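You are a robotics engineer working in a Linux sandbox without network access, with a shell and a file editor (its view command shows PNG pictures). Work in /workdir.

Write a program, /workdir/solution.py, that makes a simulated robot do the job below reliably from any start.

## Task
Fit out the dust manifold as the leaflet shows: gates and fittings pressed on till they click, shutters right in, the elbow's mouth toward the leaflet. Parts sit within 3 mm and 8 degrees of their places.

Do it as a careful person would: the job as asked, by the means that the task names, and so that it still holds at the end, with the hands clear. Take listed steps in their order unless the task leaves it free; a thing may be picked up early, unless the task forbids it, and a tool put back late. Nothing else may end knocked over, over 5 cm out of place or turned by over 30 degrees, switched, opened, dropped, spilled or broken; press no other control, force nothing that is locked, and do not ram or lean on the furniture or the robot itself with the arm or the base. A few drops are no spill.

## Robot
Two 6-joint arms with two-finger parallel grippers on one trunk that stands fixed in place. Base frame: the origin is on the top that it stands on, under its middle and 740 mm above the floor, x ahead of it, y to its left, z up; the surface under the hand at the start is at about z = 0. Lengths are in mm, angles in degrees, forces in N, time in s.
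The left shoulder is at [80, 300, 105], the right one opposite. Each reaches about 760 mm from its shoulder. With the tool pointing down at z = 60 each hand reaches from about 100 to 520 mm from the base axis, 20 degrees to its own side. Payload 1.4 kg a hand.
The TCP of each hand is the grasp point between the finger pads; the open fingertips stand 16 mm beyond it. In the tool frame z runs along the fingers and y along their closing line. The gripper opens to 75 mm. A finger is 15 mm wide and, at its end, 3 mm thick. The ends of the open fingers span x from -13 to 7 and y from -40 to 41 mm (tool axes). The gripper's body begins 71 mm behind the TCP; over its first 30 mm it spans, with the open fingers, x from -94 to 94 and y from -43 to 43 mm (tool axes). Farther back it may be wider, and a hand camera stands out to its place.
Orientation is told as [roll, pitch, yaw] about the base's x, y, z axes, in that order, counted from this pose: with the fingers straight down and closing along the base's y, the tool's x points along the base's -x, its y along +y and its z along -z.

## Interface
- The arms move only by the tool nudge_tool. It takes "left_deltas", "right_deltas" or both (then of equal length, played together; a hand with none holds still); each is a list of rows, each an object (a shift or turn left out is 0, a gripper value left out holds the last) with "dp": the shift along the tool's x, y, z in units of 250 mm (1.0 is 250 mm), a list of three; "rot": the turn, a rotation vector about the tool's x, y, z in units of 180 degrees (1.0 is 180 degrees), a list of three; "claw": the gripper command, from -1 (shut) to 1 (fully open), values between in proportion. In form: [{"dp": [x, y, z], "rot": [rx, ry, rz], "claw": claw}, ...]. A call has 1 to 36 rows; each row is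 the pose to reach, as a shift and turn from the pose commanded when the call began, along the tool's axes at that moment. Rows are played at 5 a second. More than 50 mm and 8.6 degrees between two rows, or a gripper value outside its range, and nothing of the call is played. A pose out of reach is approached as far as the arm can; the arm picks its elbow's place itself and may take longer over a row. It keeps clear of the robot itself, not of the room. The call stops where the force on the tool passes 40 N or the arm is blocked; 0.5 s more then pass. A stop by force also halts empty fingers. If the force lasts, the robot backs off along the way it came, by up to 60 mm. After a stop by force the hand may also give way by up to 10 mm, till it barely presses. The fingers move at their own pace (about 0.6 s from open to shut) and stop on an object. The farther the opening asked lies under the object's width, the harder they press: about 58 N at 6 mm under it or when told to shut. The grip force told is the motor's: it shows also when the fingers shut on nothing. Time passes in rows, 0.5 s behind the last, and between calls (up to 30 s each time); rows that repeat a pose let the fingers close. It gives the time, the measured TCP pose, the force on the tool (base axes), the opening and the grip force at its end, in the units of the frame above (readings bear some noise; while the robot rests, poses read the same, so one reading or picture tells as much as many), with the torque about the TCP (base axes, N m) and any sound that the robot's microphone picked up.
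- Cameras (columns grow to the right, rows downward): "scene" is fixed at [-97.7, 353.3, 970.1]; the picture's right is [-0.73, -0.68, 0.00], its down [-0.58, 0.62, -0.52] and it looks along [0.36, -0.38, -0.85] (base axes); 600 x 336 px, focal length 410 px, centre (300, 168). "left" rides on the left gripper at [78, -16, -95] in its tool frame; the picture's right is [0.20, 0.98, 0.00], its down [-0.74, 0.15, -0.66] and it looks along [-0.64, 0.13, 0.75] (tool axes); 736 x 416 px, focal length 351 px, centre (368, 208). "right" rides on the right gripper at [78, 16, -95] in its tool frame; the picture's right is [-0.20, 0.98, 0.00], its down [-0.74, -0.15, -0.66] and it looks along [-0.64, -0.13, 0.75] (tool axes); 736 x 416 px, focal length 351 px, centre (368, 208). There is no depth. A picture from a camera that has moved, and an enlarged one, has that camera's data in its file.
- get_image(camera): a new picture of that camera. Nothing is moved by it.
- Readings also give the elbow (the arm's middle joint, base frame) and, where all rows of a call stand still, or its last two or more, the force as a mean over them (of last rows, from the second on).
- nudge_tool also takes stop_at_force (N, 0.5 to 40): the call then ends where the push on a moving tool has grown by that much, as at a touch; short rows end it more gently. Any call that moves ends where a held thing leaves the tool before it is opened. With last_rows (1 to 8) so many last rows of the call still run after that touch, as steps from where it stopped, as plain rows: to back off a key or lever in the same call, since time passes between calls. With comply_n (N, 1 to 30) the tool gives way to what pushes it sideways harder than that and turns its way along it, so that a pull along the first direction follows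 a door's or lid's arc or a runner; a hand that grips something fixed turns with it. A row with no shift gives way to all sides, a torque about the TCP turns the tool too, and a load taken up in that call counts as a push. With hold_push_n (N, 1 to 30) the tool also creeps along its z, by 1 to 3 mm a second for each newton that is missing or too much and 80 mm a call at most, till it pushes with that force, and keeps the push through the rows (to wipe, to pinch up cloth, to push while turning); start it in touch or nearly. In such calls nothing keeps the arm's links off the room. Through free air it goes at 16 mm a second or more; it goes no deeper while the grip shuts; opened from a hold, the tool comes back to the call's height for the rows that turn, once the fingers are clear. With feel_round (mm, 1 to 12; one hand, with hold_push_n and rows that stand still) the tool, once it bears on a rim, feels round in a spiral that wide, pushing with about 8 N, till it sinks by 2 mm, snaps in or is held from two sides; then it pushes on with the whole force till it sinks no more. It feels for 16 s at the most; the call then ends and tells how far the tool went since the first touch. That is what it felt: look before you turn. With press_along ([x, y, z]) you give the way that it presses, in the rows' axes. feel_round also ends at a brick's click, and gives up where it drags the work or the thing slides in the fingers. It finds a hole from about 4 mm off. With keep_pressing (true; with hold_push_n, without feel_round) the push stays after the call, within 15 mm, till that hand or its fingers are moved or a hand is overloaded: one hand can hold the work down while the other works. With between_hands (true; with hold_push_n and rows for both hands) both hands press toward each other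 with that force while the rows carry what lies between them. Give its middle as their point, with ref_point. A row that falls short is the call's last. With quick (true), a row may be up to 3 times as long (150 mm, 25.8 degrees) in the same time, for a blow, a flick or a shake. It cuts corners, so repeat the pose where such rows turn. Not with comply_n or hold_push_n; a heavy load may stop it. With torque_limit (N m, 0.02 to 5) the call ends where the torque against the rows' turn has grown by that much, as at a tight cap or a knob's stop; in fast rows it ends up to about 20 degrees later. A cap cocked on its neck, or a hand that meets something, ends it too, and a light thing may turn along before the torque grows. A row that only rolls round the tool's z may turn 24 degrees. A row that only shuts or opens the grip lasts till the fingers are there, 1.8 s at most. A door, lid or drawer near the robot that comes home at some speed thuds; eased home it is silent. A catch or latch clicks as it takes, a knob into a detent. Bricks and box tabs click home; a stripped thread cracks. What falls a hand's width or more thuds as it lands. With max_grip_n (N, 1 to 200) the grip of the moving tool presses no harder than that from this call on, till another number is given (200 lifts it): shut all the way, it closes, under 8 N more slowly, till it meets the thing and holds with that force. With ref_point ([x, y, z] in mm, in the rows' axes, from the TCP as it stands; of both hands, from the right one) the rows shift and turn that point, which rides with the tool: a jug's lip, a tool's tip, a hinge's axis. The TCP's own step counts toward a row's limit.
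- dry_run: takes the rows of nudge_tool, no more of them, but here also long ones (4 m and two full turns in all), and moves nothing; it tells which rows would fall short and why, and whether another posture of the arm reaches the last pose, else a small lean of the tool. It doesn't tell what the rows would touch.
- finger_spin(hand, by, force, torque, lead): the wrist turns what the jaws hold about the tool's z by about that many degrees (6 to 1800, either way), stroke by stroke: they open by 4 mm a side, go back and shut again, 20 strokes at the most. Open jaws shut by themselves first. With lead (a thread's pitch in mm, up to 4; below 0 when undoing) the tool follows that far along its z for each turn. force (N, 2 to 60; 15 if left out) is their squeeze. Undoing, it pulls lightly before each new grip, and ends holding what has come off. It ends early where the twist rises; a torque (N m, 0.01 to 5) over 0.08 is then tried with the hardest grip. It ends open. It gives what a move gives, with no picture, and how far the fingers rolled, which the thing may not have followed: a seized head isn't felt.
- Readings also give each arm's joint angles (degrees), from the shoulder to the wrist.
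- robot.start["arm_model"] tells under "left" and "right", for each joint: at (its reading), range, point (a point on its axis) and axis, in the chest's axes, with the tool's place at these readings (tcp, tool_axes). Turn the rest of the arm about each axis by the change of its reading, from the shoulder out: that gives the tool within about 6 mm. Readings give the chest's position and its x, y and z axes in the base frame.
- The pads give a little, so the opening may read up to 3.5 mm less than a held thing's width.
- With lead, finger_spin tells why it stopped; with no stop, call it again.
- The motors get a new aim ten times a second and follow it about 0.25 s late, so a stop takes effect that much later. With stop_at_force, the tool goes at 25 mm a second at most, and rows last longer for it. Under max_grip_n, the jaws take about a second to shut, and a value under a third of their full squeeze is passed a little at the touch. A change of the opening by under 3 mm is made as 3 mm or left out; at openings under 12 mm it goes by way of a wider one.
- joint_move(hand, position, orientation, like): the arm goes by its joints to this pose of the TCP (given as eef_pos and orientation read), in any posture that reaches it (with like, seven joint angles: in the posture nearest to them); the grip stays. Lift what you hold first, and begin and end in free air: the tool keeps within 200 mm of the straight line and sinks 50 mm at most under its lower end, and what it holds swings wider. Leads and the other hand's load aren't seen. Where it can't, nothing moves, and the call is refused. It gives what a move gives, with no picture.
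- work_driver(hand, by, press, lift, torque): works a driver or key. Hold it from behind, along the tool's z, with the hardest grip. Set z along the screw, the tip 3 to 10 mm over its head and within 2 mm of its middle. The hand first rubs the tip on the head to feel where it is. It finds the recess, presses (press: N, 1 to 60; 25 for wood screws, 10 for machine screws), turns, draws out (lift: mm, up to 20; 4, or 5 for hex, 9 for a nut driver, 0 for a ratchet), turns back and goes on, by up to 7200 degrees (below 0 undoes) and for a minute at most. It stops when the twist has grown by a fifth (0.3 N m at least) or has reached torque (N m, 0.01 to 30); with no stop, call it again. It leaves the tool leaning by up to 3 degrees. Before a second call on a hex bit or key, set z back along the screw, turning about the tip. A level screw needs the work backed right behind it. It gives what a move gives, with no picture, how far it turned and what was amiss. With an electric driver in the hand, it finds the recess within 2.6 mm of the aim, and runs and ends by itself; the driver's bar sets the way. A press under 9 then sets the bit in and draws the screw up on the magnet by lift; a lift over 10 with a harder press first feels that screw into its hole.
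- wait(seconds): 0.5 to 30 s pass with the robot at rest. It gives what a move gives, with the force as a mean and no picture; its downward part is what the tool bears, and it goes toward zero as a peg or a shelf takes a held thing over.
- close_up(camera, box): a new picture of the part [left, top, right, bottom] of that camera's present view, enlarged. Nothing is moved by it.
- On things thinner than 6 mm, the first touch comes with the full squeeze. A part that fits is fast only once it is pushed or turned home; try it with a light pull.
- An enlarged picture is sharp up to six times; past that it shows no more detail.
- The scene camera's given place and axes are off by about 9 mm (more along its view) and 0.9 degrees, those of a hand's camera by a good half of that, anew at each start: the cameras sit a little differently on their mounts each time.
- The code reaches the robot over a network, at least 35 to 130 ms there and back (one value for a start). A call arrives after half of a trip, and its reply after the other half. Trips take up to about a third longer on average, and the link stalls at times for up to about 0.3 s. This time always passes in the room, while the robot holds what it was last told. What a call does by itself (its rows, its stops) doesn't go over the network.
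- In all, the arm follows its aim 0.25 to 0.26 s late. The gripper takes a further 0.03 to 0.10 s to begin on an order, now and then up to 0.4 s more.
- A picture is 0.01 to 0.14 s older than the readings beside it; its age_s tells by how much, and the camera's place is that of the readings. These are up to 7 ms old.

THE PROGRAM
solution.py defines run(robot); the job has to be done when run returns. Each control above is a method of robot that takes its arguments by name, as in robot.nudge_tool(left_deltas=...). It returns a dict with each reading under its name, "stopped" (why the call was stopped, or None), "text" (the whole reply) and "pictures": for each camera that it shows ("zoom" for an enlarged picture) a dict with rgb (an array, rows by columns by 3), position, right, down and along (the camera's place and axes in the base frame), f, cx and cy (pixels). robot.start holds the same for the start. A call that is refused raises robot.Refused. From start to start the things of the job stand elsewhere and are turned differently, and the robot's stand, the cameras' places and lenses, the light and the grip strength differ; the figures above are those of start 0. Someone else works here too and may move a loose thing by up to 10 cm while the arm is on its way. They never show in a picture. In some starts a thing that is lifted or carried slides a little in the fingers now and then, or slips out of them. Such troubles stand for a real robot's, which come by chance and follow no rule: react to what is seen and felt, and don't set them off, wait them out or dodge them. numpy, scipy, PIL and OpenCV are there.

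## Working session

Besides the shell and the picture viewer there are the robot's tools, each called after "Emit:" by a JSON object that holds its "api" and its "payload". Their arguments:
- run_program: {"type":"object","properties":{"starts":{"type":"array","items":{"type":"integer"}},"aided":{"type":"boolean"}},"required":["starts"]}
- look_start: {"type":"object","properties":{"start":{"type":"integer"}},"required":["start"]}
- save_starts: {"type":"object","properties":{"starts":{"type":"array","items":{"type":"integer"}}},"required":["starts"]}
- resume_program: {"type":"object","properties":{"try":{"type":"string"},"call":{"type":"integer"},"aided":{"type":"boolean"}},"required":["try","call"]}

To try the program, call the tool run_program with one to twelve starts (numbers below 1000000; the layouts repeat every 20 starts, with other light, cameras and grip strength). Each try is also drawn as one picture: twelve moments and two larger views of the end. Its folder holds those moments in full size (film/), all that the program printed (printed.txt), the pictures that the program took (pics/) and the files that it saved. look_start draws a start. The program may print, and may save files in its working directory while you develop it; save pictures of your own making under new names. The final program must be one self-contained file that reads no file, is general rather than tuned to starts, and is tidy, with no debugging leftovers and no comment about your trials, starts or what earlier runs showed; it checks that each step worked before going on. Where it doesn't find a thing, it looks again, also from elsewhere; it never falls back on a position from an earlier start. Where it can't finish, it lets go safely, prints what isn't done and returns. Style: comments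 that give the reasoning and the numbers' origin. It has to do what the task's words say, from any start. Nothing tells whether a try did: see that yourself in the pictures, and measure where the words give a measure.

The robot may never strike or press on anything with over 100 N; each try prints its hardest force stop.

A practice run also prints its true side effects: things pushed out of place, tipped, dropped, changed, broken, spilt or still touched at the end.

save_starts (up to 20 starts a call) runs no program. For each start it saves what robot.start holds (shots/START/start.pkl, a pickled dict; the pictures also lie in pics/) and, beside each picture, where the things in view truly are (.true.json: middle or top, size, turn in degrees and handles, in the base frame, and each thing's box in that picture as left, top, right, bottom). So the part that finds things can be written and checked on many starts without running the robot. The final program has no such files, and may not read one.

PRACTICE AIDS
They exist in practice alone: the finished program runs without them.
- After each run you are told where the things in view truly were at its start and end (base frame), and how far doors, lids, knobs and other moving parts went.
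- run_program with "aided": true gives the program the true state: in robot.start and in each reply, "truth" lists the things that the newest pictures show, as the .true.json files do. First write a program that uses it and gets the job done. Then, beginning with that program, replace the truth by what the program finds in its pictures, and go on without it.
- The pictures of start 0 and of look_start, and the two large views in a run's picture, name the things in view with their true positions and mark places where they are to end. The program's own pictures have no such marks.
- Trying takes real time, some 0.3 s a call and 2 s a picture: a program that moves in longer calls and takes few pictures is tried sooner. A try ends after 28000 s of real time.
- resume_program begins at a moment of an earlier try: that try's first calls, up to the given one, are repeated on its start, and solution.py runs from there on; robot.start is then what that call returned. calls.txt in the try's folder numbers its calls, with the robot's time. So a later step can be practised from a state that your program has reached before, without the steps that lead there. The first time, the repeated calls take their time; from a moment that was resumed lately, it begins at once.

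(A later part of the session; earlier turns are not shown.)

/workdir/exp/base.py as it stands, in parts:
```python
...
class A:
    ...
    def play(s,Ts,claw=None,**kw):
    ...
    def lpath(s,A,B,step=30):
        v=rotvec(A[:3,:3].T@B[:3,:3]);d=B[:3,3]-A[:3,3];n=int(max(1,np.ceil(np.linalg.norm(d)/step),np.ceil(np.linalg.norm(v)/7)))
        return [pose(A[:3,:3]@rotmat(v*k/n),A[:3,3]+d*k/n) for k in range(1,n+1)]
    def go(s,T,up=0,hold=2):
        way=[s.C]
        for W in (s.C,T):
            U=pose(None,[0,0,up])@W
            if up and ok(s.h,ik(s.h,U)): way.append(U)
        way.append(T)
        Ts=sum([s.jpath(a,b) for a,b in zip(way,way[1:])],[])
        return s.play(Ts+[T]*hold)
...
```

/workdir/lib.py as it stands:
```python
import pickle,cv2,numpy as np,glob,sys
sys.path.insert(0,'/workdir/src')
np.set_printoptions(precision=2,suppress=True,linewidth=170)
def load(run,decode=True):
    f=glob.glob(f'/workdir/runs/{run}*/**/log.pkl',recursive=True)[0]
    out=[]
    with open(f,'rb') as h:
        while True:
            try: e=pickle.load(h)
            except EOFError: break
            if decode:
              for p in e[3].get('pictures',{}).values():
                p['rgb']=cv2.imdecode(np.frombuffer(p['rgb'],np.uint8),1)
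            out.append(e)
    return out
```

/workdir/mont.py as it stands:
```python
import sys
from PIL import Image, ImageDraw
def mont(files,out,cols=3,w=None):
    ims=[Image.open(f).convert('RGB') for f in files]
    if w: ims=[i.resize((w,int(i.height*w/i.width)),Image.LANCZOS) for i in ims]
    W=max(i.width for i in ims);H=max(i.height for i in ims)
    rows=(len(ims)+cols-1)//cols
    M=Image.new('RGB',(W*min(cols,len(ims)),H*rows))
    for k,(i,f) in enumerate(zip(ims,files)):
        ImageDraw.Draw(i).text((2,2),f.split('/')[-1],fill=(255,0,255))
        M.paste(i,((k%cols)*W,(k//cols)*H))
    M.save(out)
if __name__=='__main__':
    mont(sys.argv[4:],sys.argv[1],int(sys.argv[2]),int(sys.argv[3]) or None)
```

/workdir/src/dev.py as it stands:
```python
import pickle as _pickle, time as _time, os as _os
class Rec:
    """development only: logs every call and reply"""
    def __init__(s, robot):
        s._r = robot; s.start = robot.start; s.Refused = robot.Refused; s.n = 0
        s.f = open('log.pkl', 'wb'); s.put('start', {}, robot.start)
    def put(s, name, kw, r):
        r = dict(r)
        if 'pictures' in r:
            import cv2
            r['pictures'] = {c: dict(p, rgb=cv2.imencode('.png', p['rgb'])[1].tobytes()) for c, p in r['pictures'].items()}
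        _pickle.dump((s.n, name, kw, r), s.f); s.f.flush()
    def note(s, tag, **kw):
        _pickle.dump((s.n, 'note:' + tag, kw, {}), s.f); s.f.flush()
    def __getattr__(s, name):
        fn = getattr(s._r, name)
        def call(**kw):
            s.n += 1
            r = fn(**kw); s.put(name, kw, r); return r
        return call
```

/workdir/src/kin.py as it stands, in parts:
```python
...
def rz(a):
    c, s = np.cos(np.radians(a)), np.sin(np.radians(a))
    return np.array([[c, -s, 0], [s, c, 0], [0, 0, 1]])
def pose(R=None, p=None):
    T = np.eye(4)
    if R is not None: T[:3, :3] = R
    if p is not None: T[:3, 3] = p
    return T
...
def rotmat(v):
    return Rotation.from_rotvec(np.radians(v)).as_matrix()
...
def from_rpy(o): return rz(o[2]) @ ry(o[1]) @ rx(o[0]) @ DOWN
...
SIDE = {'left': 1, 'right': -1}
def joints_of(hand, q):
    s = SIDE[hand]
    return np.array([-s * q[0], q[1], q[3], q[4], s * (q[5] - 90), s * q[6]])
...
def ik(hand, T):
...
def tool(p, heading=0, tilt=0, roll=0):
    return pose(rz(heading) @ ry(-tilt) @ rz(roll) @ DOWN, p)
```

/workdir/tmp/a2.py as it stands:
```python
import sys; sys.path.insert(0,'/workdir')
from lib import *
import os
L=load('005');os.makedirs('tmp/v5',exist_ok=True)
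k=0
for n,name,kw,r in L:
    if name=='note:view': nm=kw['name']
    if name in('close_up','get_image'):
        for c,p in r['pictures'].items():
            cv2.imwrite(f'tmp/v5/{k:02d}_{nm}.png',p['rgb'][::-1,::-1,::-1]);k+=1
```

Emit:
{"api": "run_program", "payload": {"starts": [10], "aided": true}}

```text
start 10: the program crashed; ended at 114 s after 77 calls; force stops 0; side effects: none; picture: runs/006_start10/film.png
truly, at the start (base frame, mm): gate shutter middle [237.0, 38.0, 10.0], turned -75.0 degrees; gate shutter middle [343.0, -4.0, 10.0], turned -107.0 degrees; gate shutter middle [231.0, 289.0, 10.0], turned -11.0 degrees; gate shutter middle [146.0, -204.0, 10.0], turned -63.0 degrees; red blast gate middle [334.0, -121.0, 25.0], turned -151.0 degrees; black elbow middle [449.0, 268.0, 23.0], turned -86.0 degrees; yellow blast gate middle [300.0, 127.0, 25.0], turned -72.0 degrees; grey reducer middle [215.0, -300.0, 21.0], turned 106.0 degrees; green blast gate middle [362.0, -215.0, 25.0], turned -8.0 degrees; ribbed hose cuff middle [236.0, 386.0, 27.0], turned 166.0 degrees; blue blast gate middle [336.0, 266.0, 25.0], turned 142.0 degrees; blanking cap middle [454.0, -275.0, 12.0], turned 11.0 degrees; pointed infill middle [380.0, -496.0, 10.0], turned 0.0 degrees; pointed infill middle [500.0, -496.0, 10.0], turned 0.0 degrees; under bar middle [438.0, -546.0, 10.0], turned 0.0 degrees; under bar middle [438.0, -590.0, 10.0], turned 0.0 degrees
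truly, at the end (base frame, mm): gate shutter middle [237.0, 38.0, 10.0], turned -75.0 degrees; gate shutter middle [343.0, -4.0, 10.0], turned -107.0 degrees; gate shutter middle [231.0, 289.0, 10.0], turned -11.0 degrees; gate shutter middle [146.0, -204.0, 10.0], turned -63.0 degrees; red blast gate middle [334.0, -121.0, 25.0], turned -151.0 degrees; black elbow middle [449.0, 268.0, 23.0], turned -86.0 degrees; yellow blast gate middle [300.0, 127.0, 25.0], turned -72.0 degrees; grey reducer middle [215.0, -300.0, 21.0], turned 106.0 degrees; green blast gate middle [362.0, -215.0, 25.0], turned -8.0 degrees; blue blast gate middle [336.0, 266.0, 25.0], turned 142.0 degrees; blanking cap middle [454.0, -275.0, 12.0], turned 11.0 degrees; leaflet middle [658.0, 8.0, 133.0], turned -88.0 degrees; pointed infill middle [500.0, -496.0, 10.0], turned 0.0 degrees; model slat middle [346.0, 659.0, 5.0], turned 0.0 degrees; under bar middle [438.0, -546.0, 10.0], turned 0.0 degrees; halved infill middle [265.0, -580.0, 10.0], turned -90.0 degrees
Traceback (most recent call last):
  File "solution.py", line 168, in run
    else: a.zoom(t,62)
          ~~~~~~^^^^^^
  File "solution.py", line 135, in zoom
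    return s.robot.close_up(camera=s.h,box=[int(max(0,u-w)),int(max(0,v-w)),int(min(736,u+w)),int(min(416,v+w))])
           ~~~~~~~~~~~~~~~~^^^^^^^^^^^^^^^^^^^^^^^^^^^^^^^^^^^^^^^^^^^^^^^^^^^^^^^^^^^^^^^^^^^^^^^^^^^^^^^^^^^^^^
  File "solution.py", line 88, in call
    r = fn(**kw); s.put(name, kw, r); return r
Refused: -20 is not a number from 0 to 736
```

```bash
cd /workdir; head -3 runs/006*/printed.txt; sed -i 's/005/006/' tmp/a2.py;python3 tmp/a2.py; ls tmp/v5; python3 mont.py tmp/m.png 3 600 $(ls tmp/v5/*yellow* tmp/v5/*blue* tmp/v5/*red.png | tail -12); cat > tmp/a3.py <<'EOF'
import sys; sys.path.insert(0,'/workdir')
from lib import *
from kin import *
L=load('006',False)
C={}
for n,name,kw,r in L:
    if name=='joint_move': C[kw['hand']]=pose(from_rpy(kw['orientation']),kw['position'])
    for h in SIDE:
        if name=='nudge_tool' and h+'_deltas' in kw:
            row=kw[h+'_deltas'][-1]; C[h]=C[h]@pose(rotmat(np.array(row['rot'])*180),np.array(row['dp'])*250)
            a=joints_of(h,r[h+'_joint angles']); print(n,h,len(kw[h+'_deltas']),r['time_s'],ik(h,C[h]),a-ik(h,C[h]),r['text'].split('time_s')[0])
EOF
python3 tmp/a3.py
```

```text
Traceback (most recent call last):
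00_yellow.png
01_yellow.png
02_yellow.png
03_yellow.png
04_yellow.png
05_shutter.png
06_shutter.png
07_shutter.png
08_blue.png
09_blue.png
10_elbow.png
11_elbow.png
12_elbow.png
13_elbow.png
14_cuff.png
15_cuff.png
16_cuff.png
17_man.png
18_man.png
19_man.png
20_man.png
21_man.png
22_man.png
23_red.png
24_red.png
25_red.png
26_red.png
27_shutter.png
28_shutter.png
29_shutter.png
30_reducer.png
31_reducer.png
32_reducer.png
33_reducer.png
34_cap.png
35_cap.png
3 left 8 4.6 [-32.96  14.57  92.21  75.22   0.07  -2.04] [ 0.06 -0.97  1.49 -1.02 -0.97  0.54] 
5 left 7 6.7 [-31.41  -7.84 110.76  64.21  -1.93  -8.37] [-0.49  0.44 -0.56  0.89  0.93  0.57] 
7 left 11 9.7 [-50.81 -30.11 134.06  49.87  20.85  35.91] [ 0.11  0.71 -0.96  1.03 -0.95 -0.11] 
9 left 15 13.4 [ -6.64 -19.66 124.88  58.55 -29.13 -59.12] [-0.26 -0.34 -0.38  0.75  1.33  0.62] 
11 left 10 16.2 [-22.     0.71 103.56  70.31 -17.19 -72.18] [ 0.5  -0.11 -1.06  0.99 -0.81  0.38] 
13 left 10 18.9 [-53.28  19.31  89.44  73.25   0.06  -1.72] [ 0.28 -0.91 -0.24  0.95 -1.06 -0.98] 
15 left 9 21.5 [-46.   -35.49 137.26  46.02  -7.57 -11.81] [-0.4   0.29 -0.76  0.68  0.97  0.61] 
17 left 11 24.4 [-40.08  -8.48 116.16  57.03 -17.4  -47.57] [-0.22 -0.62 -0.76  1.07  0.9   0.27] 
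19 left 21 29.3 [-16.38 -25.86 131.66  51.03  16.17  33.04] [-0.12  0.76 -0.96  0.87 -1.27 -1.14] 
21 left 15 33.1 [ 15.57 -20.73 130.48  50.09 -26.69 -50.74] [-0.57 -0.67 -0.78  1.01  1.59  1.04] 
23 left 11 36.0 [-2.3  27.01 74.99 73.01  0.2   2.29] [ 0.1  -1.01  0.91 -0.81 -0.9  -0.59] 
25 left 6 38.0 [-2.8   7.15 99.46 55.41  0.86  2.66] [ 0.3  -0.25 -0.96  0.99 -0.86 -0.36] 
27 left 11 40.9 [-9.37  9.78 96.04 61.1  12.48 42.93] [ 0.47 -0.48 -0.64  0.9  -1.08 -0.63] 
29 left 16 44.8 [  3.24  13.88  91.08  61.73 -12.22 -41.81] [-0.34  0.02 -0.98  0.87  0.92  0.91] 
31 left 14 48.4 [ 30.55  -1.17 110.54  77.63   0.07  -0.55] [-0.65  1.67 -1.34 -0.23 -0.87 -0.45] 
33 left 11 51.3 [  4.63 -42.18 137.32  68.04  22.72  51.96] [ 0.57  0.28 -0.92  0.96 -1.12 -0.76] 
35 left 8 53.7 [ -4.27 -24.35 129.01  77.6   27.92  94.84] [-0.03 -0.45 -0.71  0.4  -0.92 -0.24] 
37 left 18 58.0 [-27.95  37.68  46.63  80.7   -0.53  -1.98] [ 0.45 -0.58 -0.13 -0.3   1.03  0.68] 
39 left 7 60.2 [-31.2    9.55  86.52  56.39   5.23   9.92] [ 0.6   1.75 -1.52  1.41 -1.13 -0.92] 
41 left 10 62.9 [-19.09  -9.46 115.96  32.44 -14.09 -15.61] [-0.41  0.56 -0.36  1.26  0.99  0.51] 
43 left 11 65.8 [-35.17  26.22  55.15  83.75  10.25  33.83] [ 0.37 -1.22  1.45 -1.05 -1.15 -1.03] 
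45 left 9 68.3 [-23.17  32.18  49.43  82.96  -9.38 -30.56] [-0.33 -1.18  0.77 -0.46  1.08  0.76] 
47 left 8 70.7 [-37.12   9.73  72.41  77.16  10.26  25.24] [ 0.22  0.87 -0.71  0.74 -0.86 -0.74] 
49 left 8 73.0 [ 0.   -6.97 93.72 73.25 -0.   -0.  ] [-0.6   0.67 -1.12  1.15  1.1   0.6 ] 
50 right 8 75.2 [30.86 21.82 82.59 77.58 -0.14  4.13] [-0.06 -0.62  1.11 -0.48  0.84 -0.73] 
52 right 9 77.8 [ 30.63 -29.57 133.65  42.92  -0.35  -0.53] [ 0.17  0.47 -0.55  0.68  0.15  0.83] 
54 right 11 80.7 [  8.49 -15.51 122.36  53.44  27.01  51.73] [ 0.51 -0.19 -0.56  0.36 -1.21 -0.93] 
56 right 16 84.6 [ 47.99 -17.84 127.82  46.54 -23.87 -42.96] [-0.29  0.34 -0.32  0.26  1.07  0.76] 
58 right 13 88.0 [44.04 27.75 76.91 67.34  0.13  0.95] [ 0.36  0.05 -0.61  0.56 -0.93 -0.55] 
60 right 10 90.7 [ 43.31 -17.99 125.82  39.18   0.92   1.42] [ 0.69  0.09 -1.02  0.92 -1.02 -0.72] 
62 right 11 93.9 [ 29.66   4.51 103.54  53.21  21.19  46.8 ] [ 0.44 -0.81 -0.54  0.89 -1.09 -0.7 ] 
64 right 16 97.9 [ -3.55   2.59 112.    82.37  -1.04   3.4 ] [ 0.55  1.01 -0.7  -1.07  0.84  0.6 ] 
66 right 10 100.6 [-13.46 -29.17 129.1   74.18  11.61  62.86] [ 0.86  0.07 -0.7   0.42 -0.91 -1.06] 
68 right 15 102.9 [  6.78 -36.32 132.23  76.88 -10.85 -56.09] [-10.98   4.22  -2.63  -2.08  12.65  63.69] 
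70 right 6 104.8 [  21.49  -28.93  129.8    82.83  -17.63 -102.06] [-12.79  -9.87   2.8   -6.43   9.23  67.86] 
72 right 13 108.2 [ 1.28 28.15 75.79 71.06 -0.11 -1.27] [33.32 -5.85 12.91 -0.76  4.51 18.67] 
74 right 9 110.8 [ 10.74  -4.96 115.76  44.64 -13.89 -27.71] [23.26 -7.44  7.34  2.96 17.39 26.01] 
76 right 12 113.9 [-1.87 10.67 97.77 54.78  6.61 20.9 ] [29.67 -0.87  2.93  7.32  7.99 21.9 ] 
```

View /workdir/tmp/m.png

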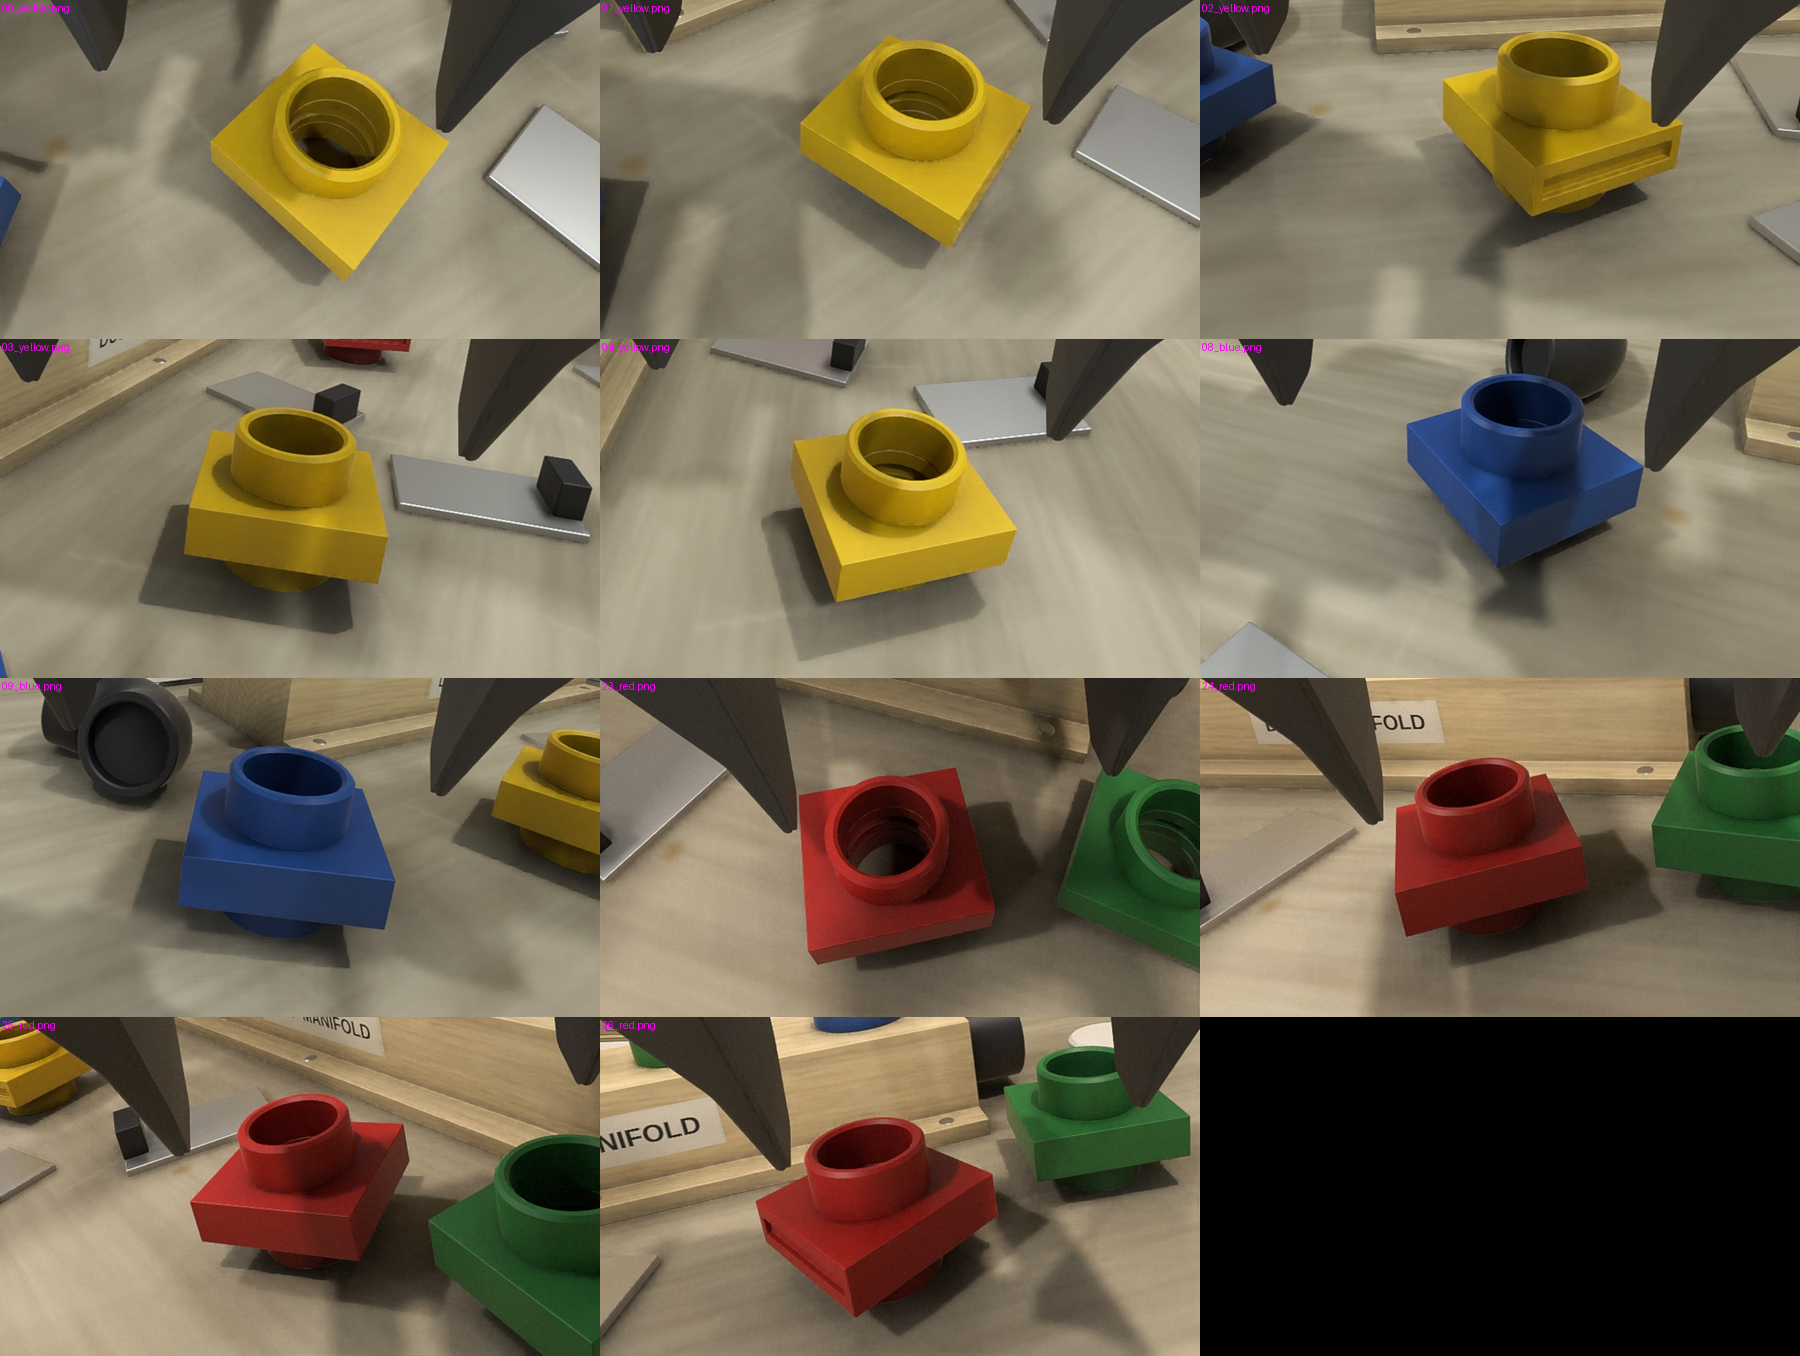

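```bash
cd /workdir; python3 - <<'EOF'
import sys; sys.path.insert(0,'/workdir')
from lib import *
L=load('006',False)
for n,name,kw,r in L:
    if n in(68,70) and name=='nudge_tool': print(repr(r['stopped']),[l for l in r['text'].split('\n') if not l.startswith(('left_','right_','chest'))], [k for k in r if not k.startswith(('left_','right_','chest'))])
EOF
python3 mont.py tmp/m.png 3 600 tmp/v5/{05,06,28,10,11,12,13,14,16,30,31,32}_*.png;  python3 mont.py tmp/m2.png 2 0 tmp/v5/{17,18,19,20}_*.png
```

```text
None ['time_s: 102.9', "right hand out of reach, approached as far as the arm can: row 7 (row 7: the arm would meet the robot's body; short by 5.0 mm and 7.0 degrees)", "right joints allow a turn about the tool's z of: [70.0, -80.0]"] ['stopped', 'text', 'time_s', 'right hand out of reach, approached as far as the arm can', "right joints allow a turn about the tool's z of", 'truth', 'pictures']
None ['time_s: 104.8', "right joints allow a turn about the tool's z of: [10.0, -40.0]"] ['stopped', 'text', 'time_s', "right joints allow a turn about the tool's z of", 'truth', 'pictures']
```

View /workdir/tmp/m.png

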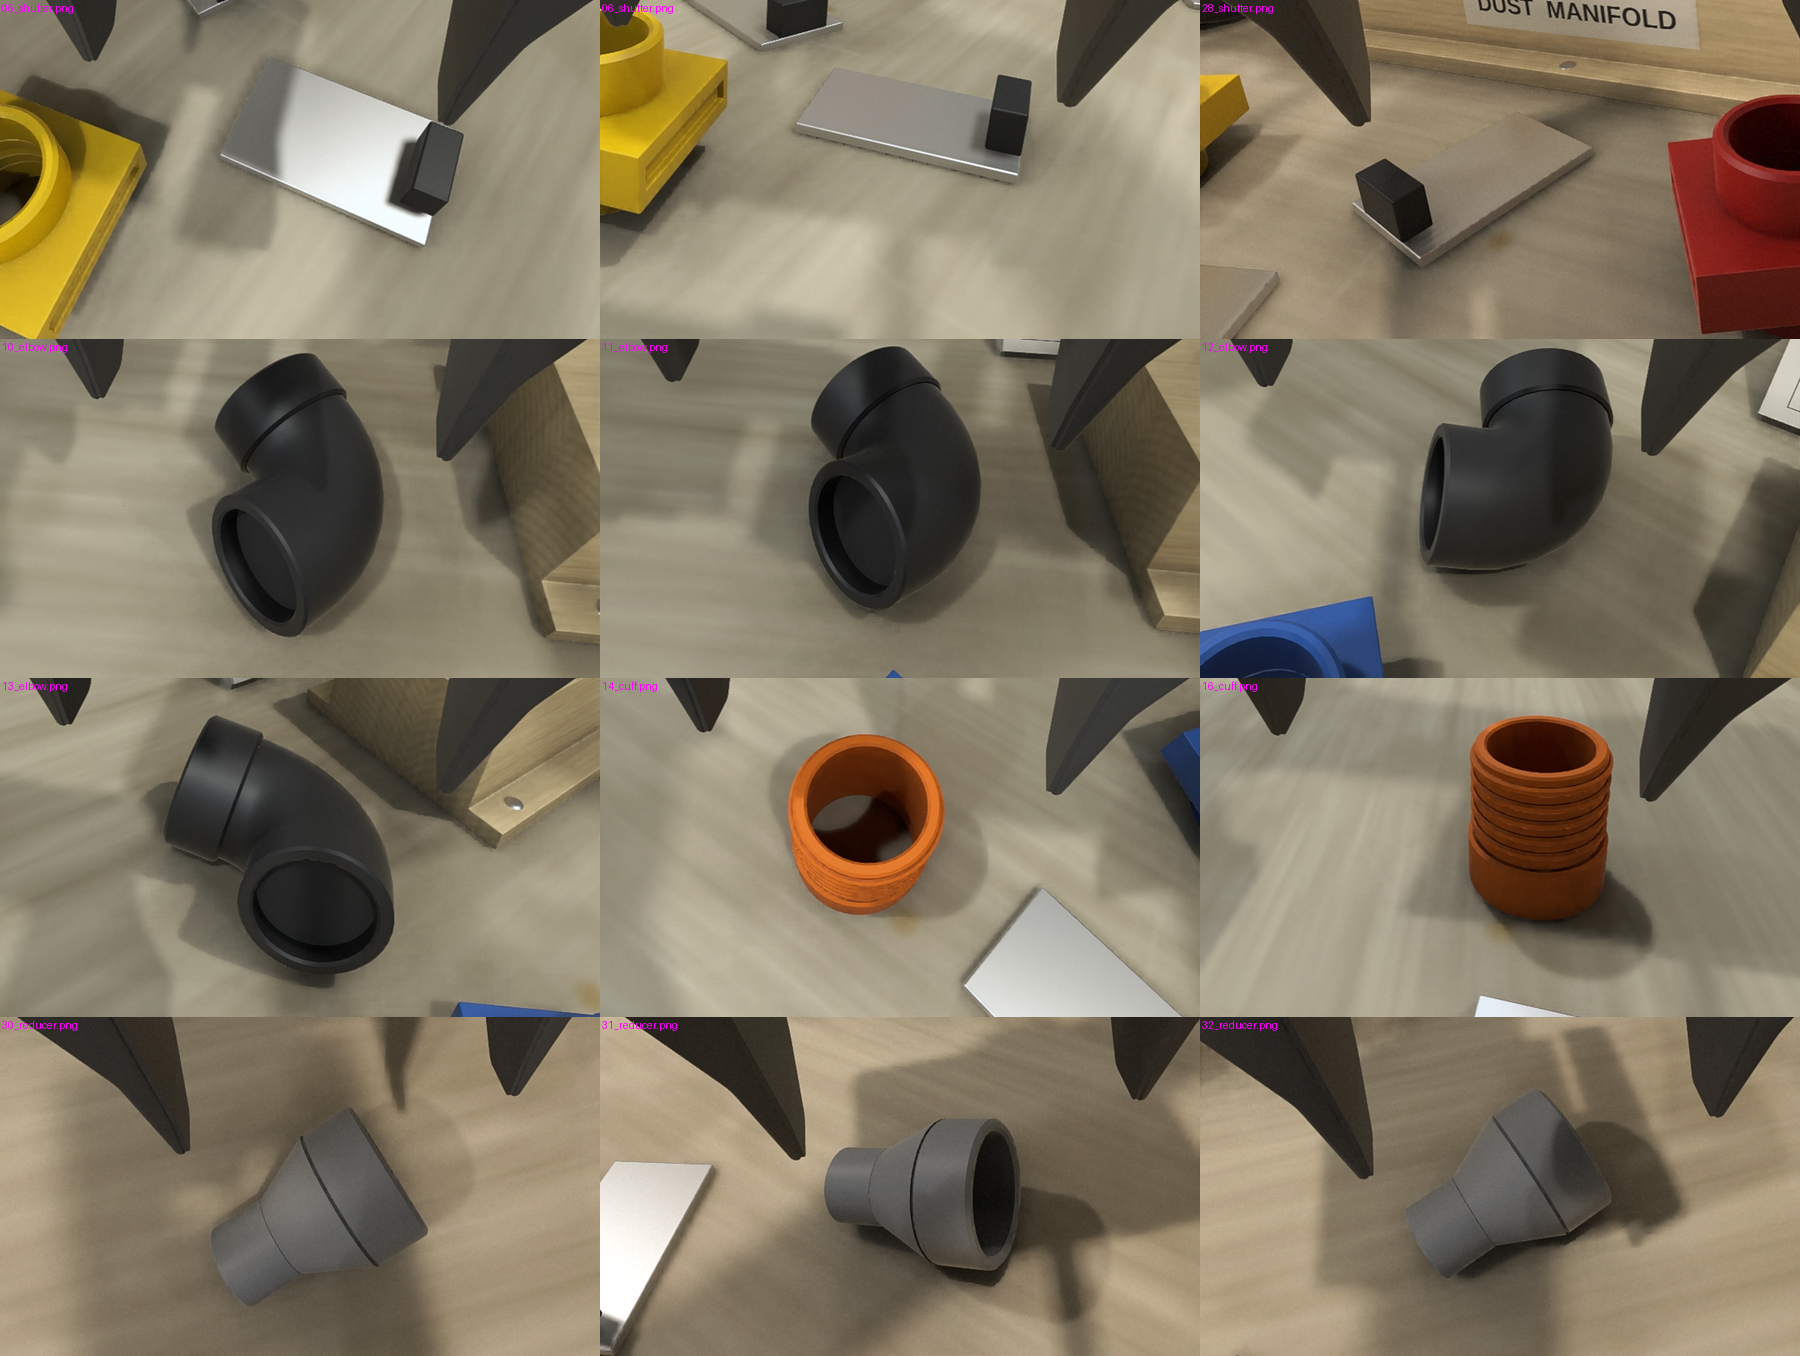

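View /workdir/tmp/m2.png

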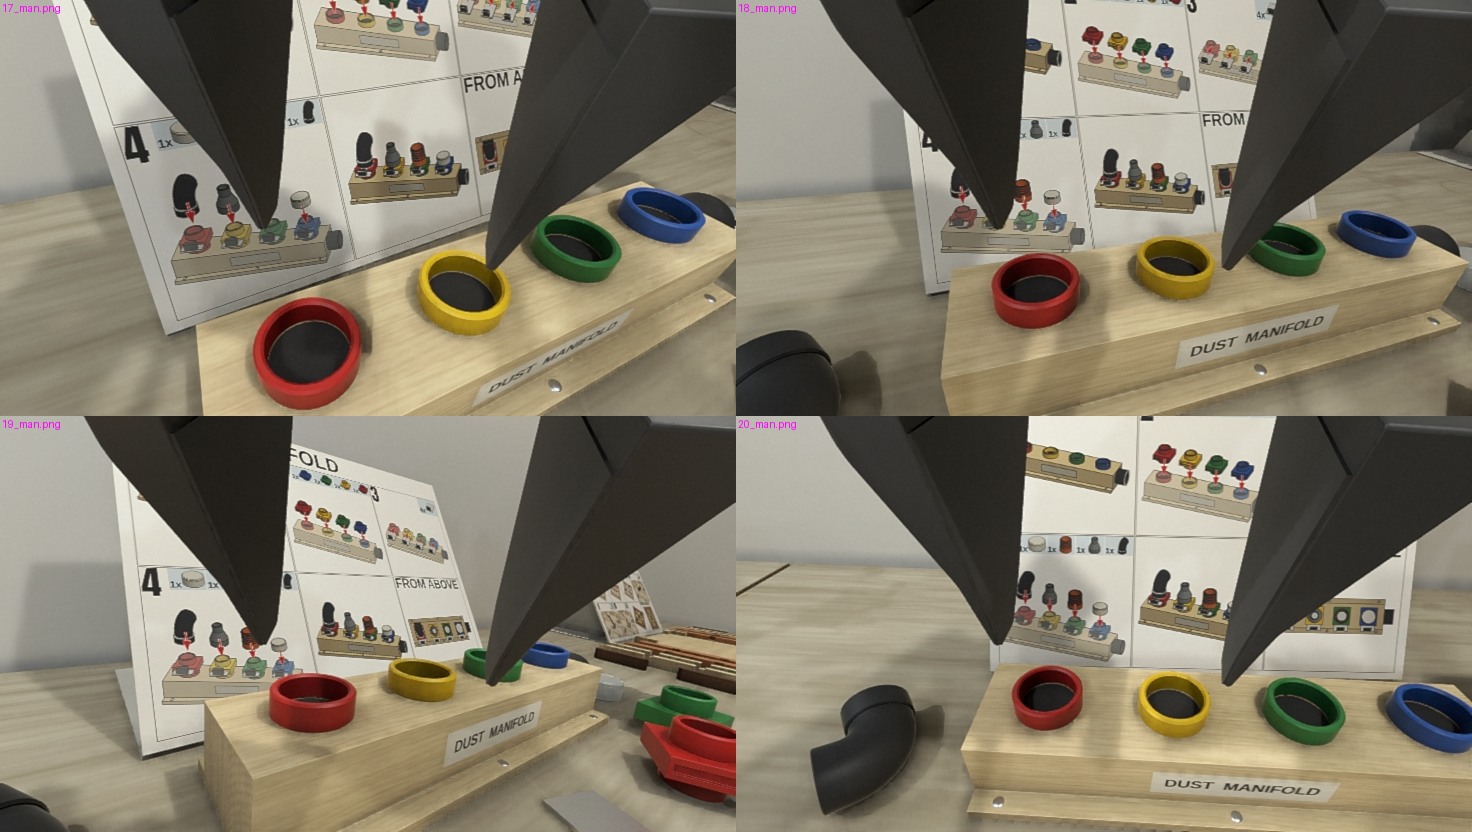

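```bash
cd /workdir; cat > exp/e3.py <<'EOF'
def extra(r): return [l for l in r['text'].split('\n') if not l.startswith(('left_','right_','chest','time_s')) and 'allow a turn' not in l]
def run(robot):
    robot=Rec(robot)
    home={h:tool([330,300*SIDE[h],200],0,20) for h in SIDE}
    arms={h:A(robot,h,home[h]) for h in SIDE}
    L,R=arms['left'],arms['right']
    R.go(tool([330,-120,200],75,62))
    for roll in (0,45,90,-45,-90):
        T=tool([320,170,110],-25,0); T=T@pose(None,[-44,0,0])@pose(rz(roll))@pose(None,[44,0,0])
        print(roll,ik('left',T))
        L.go(T); robot.note('view',name='grip'); robot.close_up(camera='right',box=[130,20,600,290]); robot.get_image(camera='right')
    L.play([L.C]*5,claw=-1);robot.note('view',name='grip'); robot.close_up(camera='right',box=[130,20,600,290])
    L.go(home['left']);R.go(home['right'])
    for h in SIDE:
        a=arms[h]
        a.go(tool([380,330*SIDE[h],150],10*SIDE[h],30))
        for c in (1,0.33,-0.33,-1):
            r=a.play([a.C]*6,claw=c);print(c,r[h+'_grip_width'],r[h+'_finger_force']);robot.note('view',name='fing');robot.get_image(camera=h)
    # press on the table
    h='left';a=L
    for T in (tool([480,400,60],10,30),):
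        a.go(T)
        for z in (40,30,20,15,10,5,0,-5,-10,-15,-20,-25,-30,-40,-50,-30,-10,10,30):
            N=pose(T[:3,:3],[T[0,3],T[1,3],z]); r=a.play(a.lpath(a.C,N,5)+[N]*2)
            print(z,r[h+'_eef_pos'],r[h+'_orientation'],joints_of(h,r[h+'_joint angles'])-ik(h,N),r[h+'_wrist_force'],r[h+'_ft_torque'],extra(r))
            if z in (30,-10,-30): robot.note('view',name='press');robot.get_image(camera=h)
        a.go(T)
EOF
cat src/kin.py src/dev.py exp/base.py exp/e3.py > solution.py; python3 -c "
import sys;sys.path.insert(0,'src')
from kin import *
print(ik('right',tool([330,-120,200],75,62)),ik('left',tool([320,170,110],-25,0)))"
```

```text
[ 13.76014056 -16.98715571 117.495495    37.34971161  50.71704516
  40.54284005] [-26.35931749  13.73483782  92.55967722  73.70548496  -0.
   1.35931749]
```

Emit:
{"api": "run_program", "payload": {"starts": [10], "aided": true}}

```text
start 10: the program ran to its end; ended at 79 s after 67 calls; force stops 0; side effects: none; picture: runs/007_start10/film.png
truly, at the start (base frame, mm): gate shutter middle [237.0, 38.0, 10.0], turned -75.0 degrees; gate shutter middle [343.0, -4.0, 10.0], turned -107.0 degrees; gate shutter middle [231.0, 289.0, 10.0], turned -11.0 degrees; gate shutter middle [146.0, -204.0, 10.0], turned -63.0 degrees; red blast gate middle [334.0, -121.0, 25.0], turned -151.0 degrees; black elbow middle [449.0, 268.0, 23.0], turned -86.0 degrees; yellow blast gate middle [300.0, 127.0, 25.0], turned -72.0 degrees; grey reducer middle [215.0, -300.0, 21.0], turned 106.0 degrees; green blast gate middle [362.0, -215.0, 25.0], turned -8.0 degrees; ribbed hose cuff middle [236.0, 386.0, 27.0], turned 166.0 degrees; blue blast gate middle [336.0, 266.0, 25.0], turned 142.0 degrees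; blanking cap middle [454.0, -275.0, 12.0], turned 11.0 degrees; pointed infill middle [380.0, -496.0, 10.0], turned 0.0 degrees; pointed infill middle [500.0, -496.0, 10.0], turned 0.0 degrees; under bar middle [438.0, -546.0, 10.0], turned 0.0 degrees; under bar middle [438.0, -590.0, 10.0], turned 0.0 degrees
truly, at the end (base frame, mm): gate shutter middle [237.0, 38.0, 10.0], turned -75.0 degrees; gate shutter middle [343.0, -4.0, 10.0], turned -107.0 degrees; gate shutter middle [231.0, 289.0, 10.0], turned -11.0 degrees; gate shutter middle [146.0, -204.0, 10.0], turned -63.0 degrees; red blast gate middle [334.0, -121.0, 25.0], turned -151.0 degrees; black elbow middle [449.0, 268.0, 23.0], turned -86.0 degrees; yellow blast gate middle [300.0, 127.0, 25.0], turned -72.0 degrees; grey reducer middle [215.0, -300.0, 21.0], turned 106.0 degrees; green blast gate middle [362.0, -215.0, 25.0], turned -8.0 degrees; blue blast gate middle [336.0, 266.0, 25.0], turned 142.0 degrees; blanking cap middle [454.0, -275.0, 12.0], turned 11.0 degrees; pointed infill middle [380.0, -496.0, 10.0], turned 0.0 degrees; pointed infill middle [500.0, -496.0, 10.0], turned 0.0 degrees; under bar middle [438.0, -546.0, 10.0], turned 0.0 degrees; model slat middle [346.0, 659.0, 5.0], turned 0.0 degrees; under bar middle [438.0, -590.0, 10.0], turned 0.0 degrees
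  92.56  73.71  -0.    46.36]
-90 [-26.36  13.73  92.56  73.71  -0.    91.36]
1 75.0 0.1
0.33 50.0 0.1
-0.33 25.1 0.1
-1 0.0 45.8
1 75.0 0.0
0.33 50.0 0.0
-0.33 25.1 0.1
-1 0.0 45.4
40 [481.8, 400.8, 51.7] [0.5, -30.9, 10.5] [-0.19 -1.07 -0.98  1.1   0.79  0.58] [0.9, -0.3, 1.8] [0.0, 0.03, 0.02] []
30 [481.7, 400.9, 40.9] [0.5, -30.8, 10.5] [-0.19 -1.12 -0.86  1.02  0.69  0.58] [0.6, 0.2, 1.1] [-0.01, 0.0, 0.04] []
20 [482.2, 401.1, 31.5] [0.5, -30.9, 10.5] [-0.19 -1.04 -0.95  1.14  0.69  0.58] [0.1, 0.1, 1.8] [0.04, 0.05, 0.01] []
15 [481.9, 401.0, 25.9] [0.4, -30.7, 10.5] [-0.09 -1.08 -0.96  1.19  0.69  0.58] [-1.2, -0.1, 2.7] [0.01, 0.07, 0.0] []
10 [481.8, 401.2, 25.5] [0.4, -30.7, 10.5] [-0.09 -1.44 -1.46  2.14  0.69  0.58] [-2.7, -0.2, 6.9] [0.0, 0.13, 0.07] []
5 [481.8, 401.3, 25.1] [0.4, -30.7, 10.5] [-0.09 -1.92 -2.03  3.19  0.69  0.58] [-2.9, -0.1, 10.7] [-0.04, 0.1, 0.02] []
0 [481.8, 401.1, 24.6] [0.4, -30.7, 10.5] [-0.09 -2.41 -2.48  4.03  0.69  0.58] [-3.5, -1.0, 13.4] [-0.08, 0.18, 0.01] []
-5 [481.6, 401.1, 24.3] [0.4, -30.9, 10.5] [-0.09 -3.02 -2.71  4.67  0.59  0.58] [-5.1, -0.6, 16.0] [-0.08, 0.2, 0.02] []
-10 [481.5, 401.0, 23.8] [0.4, -31.1, 10.5] [-0.09 -3.65 -2.81  5.31  0.59  0.58] [-5.8, -1.6, 17.2] [-0.05, 0.2, 0.02] []
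-15 [481.6, 401.0, 23.2] [0.4, -31.3, 10.5] [-0.09 -4.3  -3.    5.94  0.59  0.58] [-7.6, -1.1, 18.7] [-0.06, 0.21, 0.0] []
-20 [481.3, 401.2, 22.8] [0.4, -31.7, 10.5] [-0.09 -5.06 -2.87  6.27  0.59  0.48] [-8.1, -1.8, 22.0] [-0.07, 0.24, 0.0] []
-25 [481.5, 401.1, 22.5] [0.4, -31.7, 10.5] [-0.09 -5.64 -3.31  7.2   0.59  0.48] [-8.8, -2.3, 23.6] [-0.05, 0.24, 0.0] []
-30 [481.4, 401.3, 22.1] [0.4, -32.0, 10.5] [ 0.01 -6.44 -3.23  7.62  0.49  0.48] [-10.6, -3.1, 24.9] [-0.09, 0.3, -0.01] []
-40 [480.7, 401.0, 17.4] [0.3, -31.7, 10.5] [ 0.01 -7.19 -3.61  9.05  0.49  0.48] [-12.4, -3.0, 29.8] [-0.06, 0.3, 0.04] []
-50 [480.3, 401.3, 16.1] [0.3, -31.9, 10.5] [ 0.01 -8.6  -3.81 10.45  0.49  0.48] [-15.6, -2.7, 34.3] [-0.11, 0.37, 0.0] []
-30 [480.9, 401.5, 21.7] [0.3, -32.5, 10.5] [ 0.01 -6.74 -2.43  6.72  0.49  0.48] [-13.5, -2.7, 25.6] [-0.07, 0.25, 0.02] []
-10 [480.9, 401.1, 23.7] [0.3, -32.4, 10.5] [ 0.01 -4.65 -1.01  3.21  0.39  0.48] [-7.7, -2.0, 14.4] [-0.06, 0.16, 0.0] []
10 [481.4, 401.0, 25.5] [0.2, -31.8, 10.5] [ 0.01 -2.34  0.14  0.34  0.39  0.58] [-3.6, -2.1, 6.1] [0.03, 0.01, 0.02] []
30 [477.5, 399.6, 28.5] [0.1, -30.1, 10.6] [-0.09 -0.42  1.04 -0.68  0.39  0.58] [-1.4, -1.3, -0.2] [0.0, -0.02, 0.03] []
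```

```bash
cd /workdir; cat > dump.py <<'EOF'
import sys,os,shutil
from lib import *
L=load(sys.argv[1]);d=f'tmp/v{int(sys.argv[1][:3])}';shutil.rmtree(d,ignore_errors=True);os.makedirs(d)
k=0;nm=''
for n,name,kw,r in L:
    if name=='note:view': nm=kw['name']
    if name in('close_up','get_image'):
        for c,p in r['pictures'].items():
            im=p['rgb'][:,:,::-1]
            cv2.imwrite(f'{d}/{k:02d}_{nm}.png',im if kw['camera']=='scene' else im[::-1,::-1]);k+=1
print(sorted(os.listdir(d)))
EOF
python3 dump.py 007; python3 mont.py tmp/m.png 2 0 tmp/v7/{00,01,02,04,08,10}_*
```

```text
['00_grip.png', '01_grip.png', '02_grip.png', '03_grip.png', '04_grip.png', '05_grip.png', '06_grip.png', '07_grip.png', '08_grip.png', '09_grip.png', '10_grip.png', '11_fing.png', '12_fing.png', '13_fing.png', '14_fing.png', '15_fing.png', '16_fing.png', '17_fing.png', '18_fing.png', '19_press.png', '20_press.png', '21_press.png', '22_press.png', '23_press.png', '24_press.png']
```

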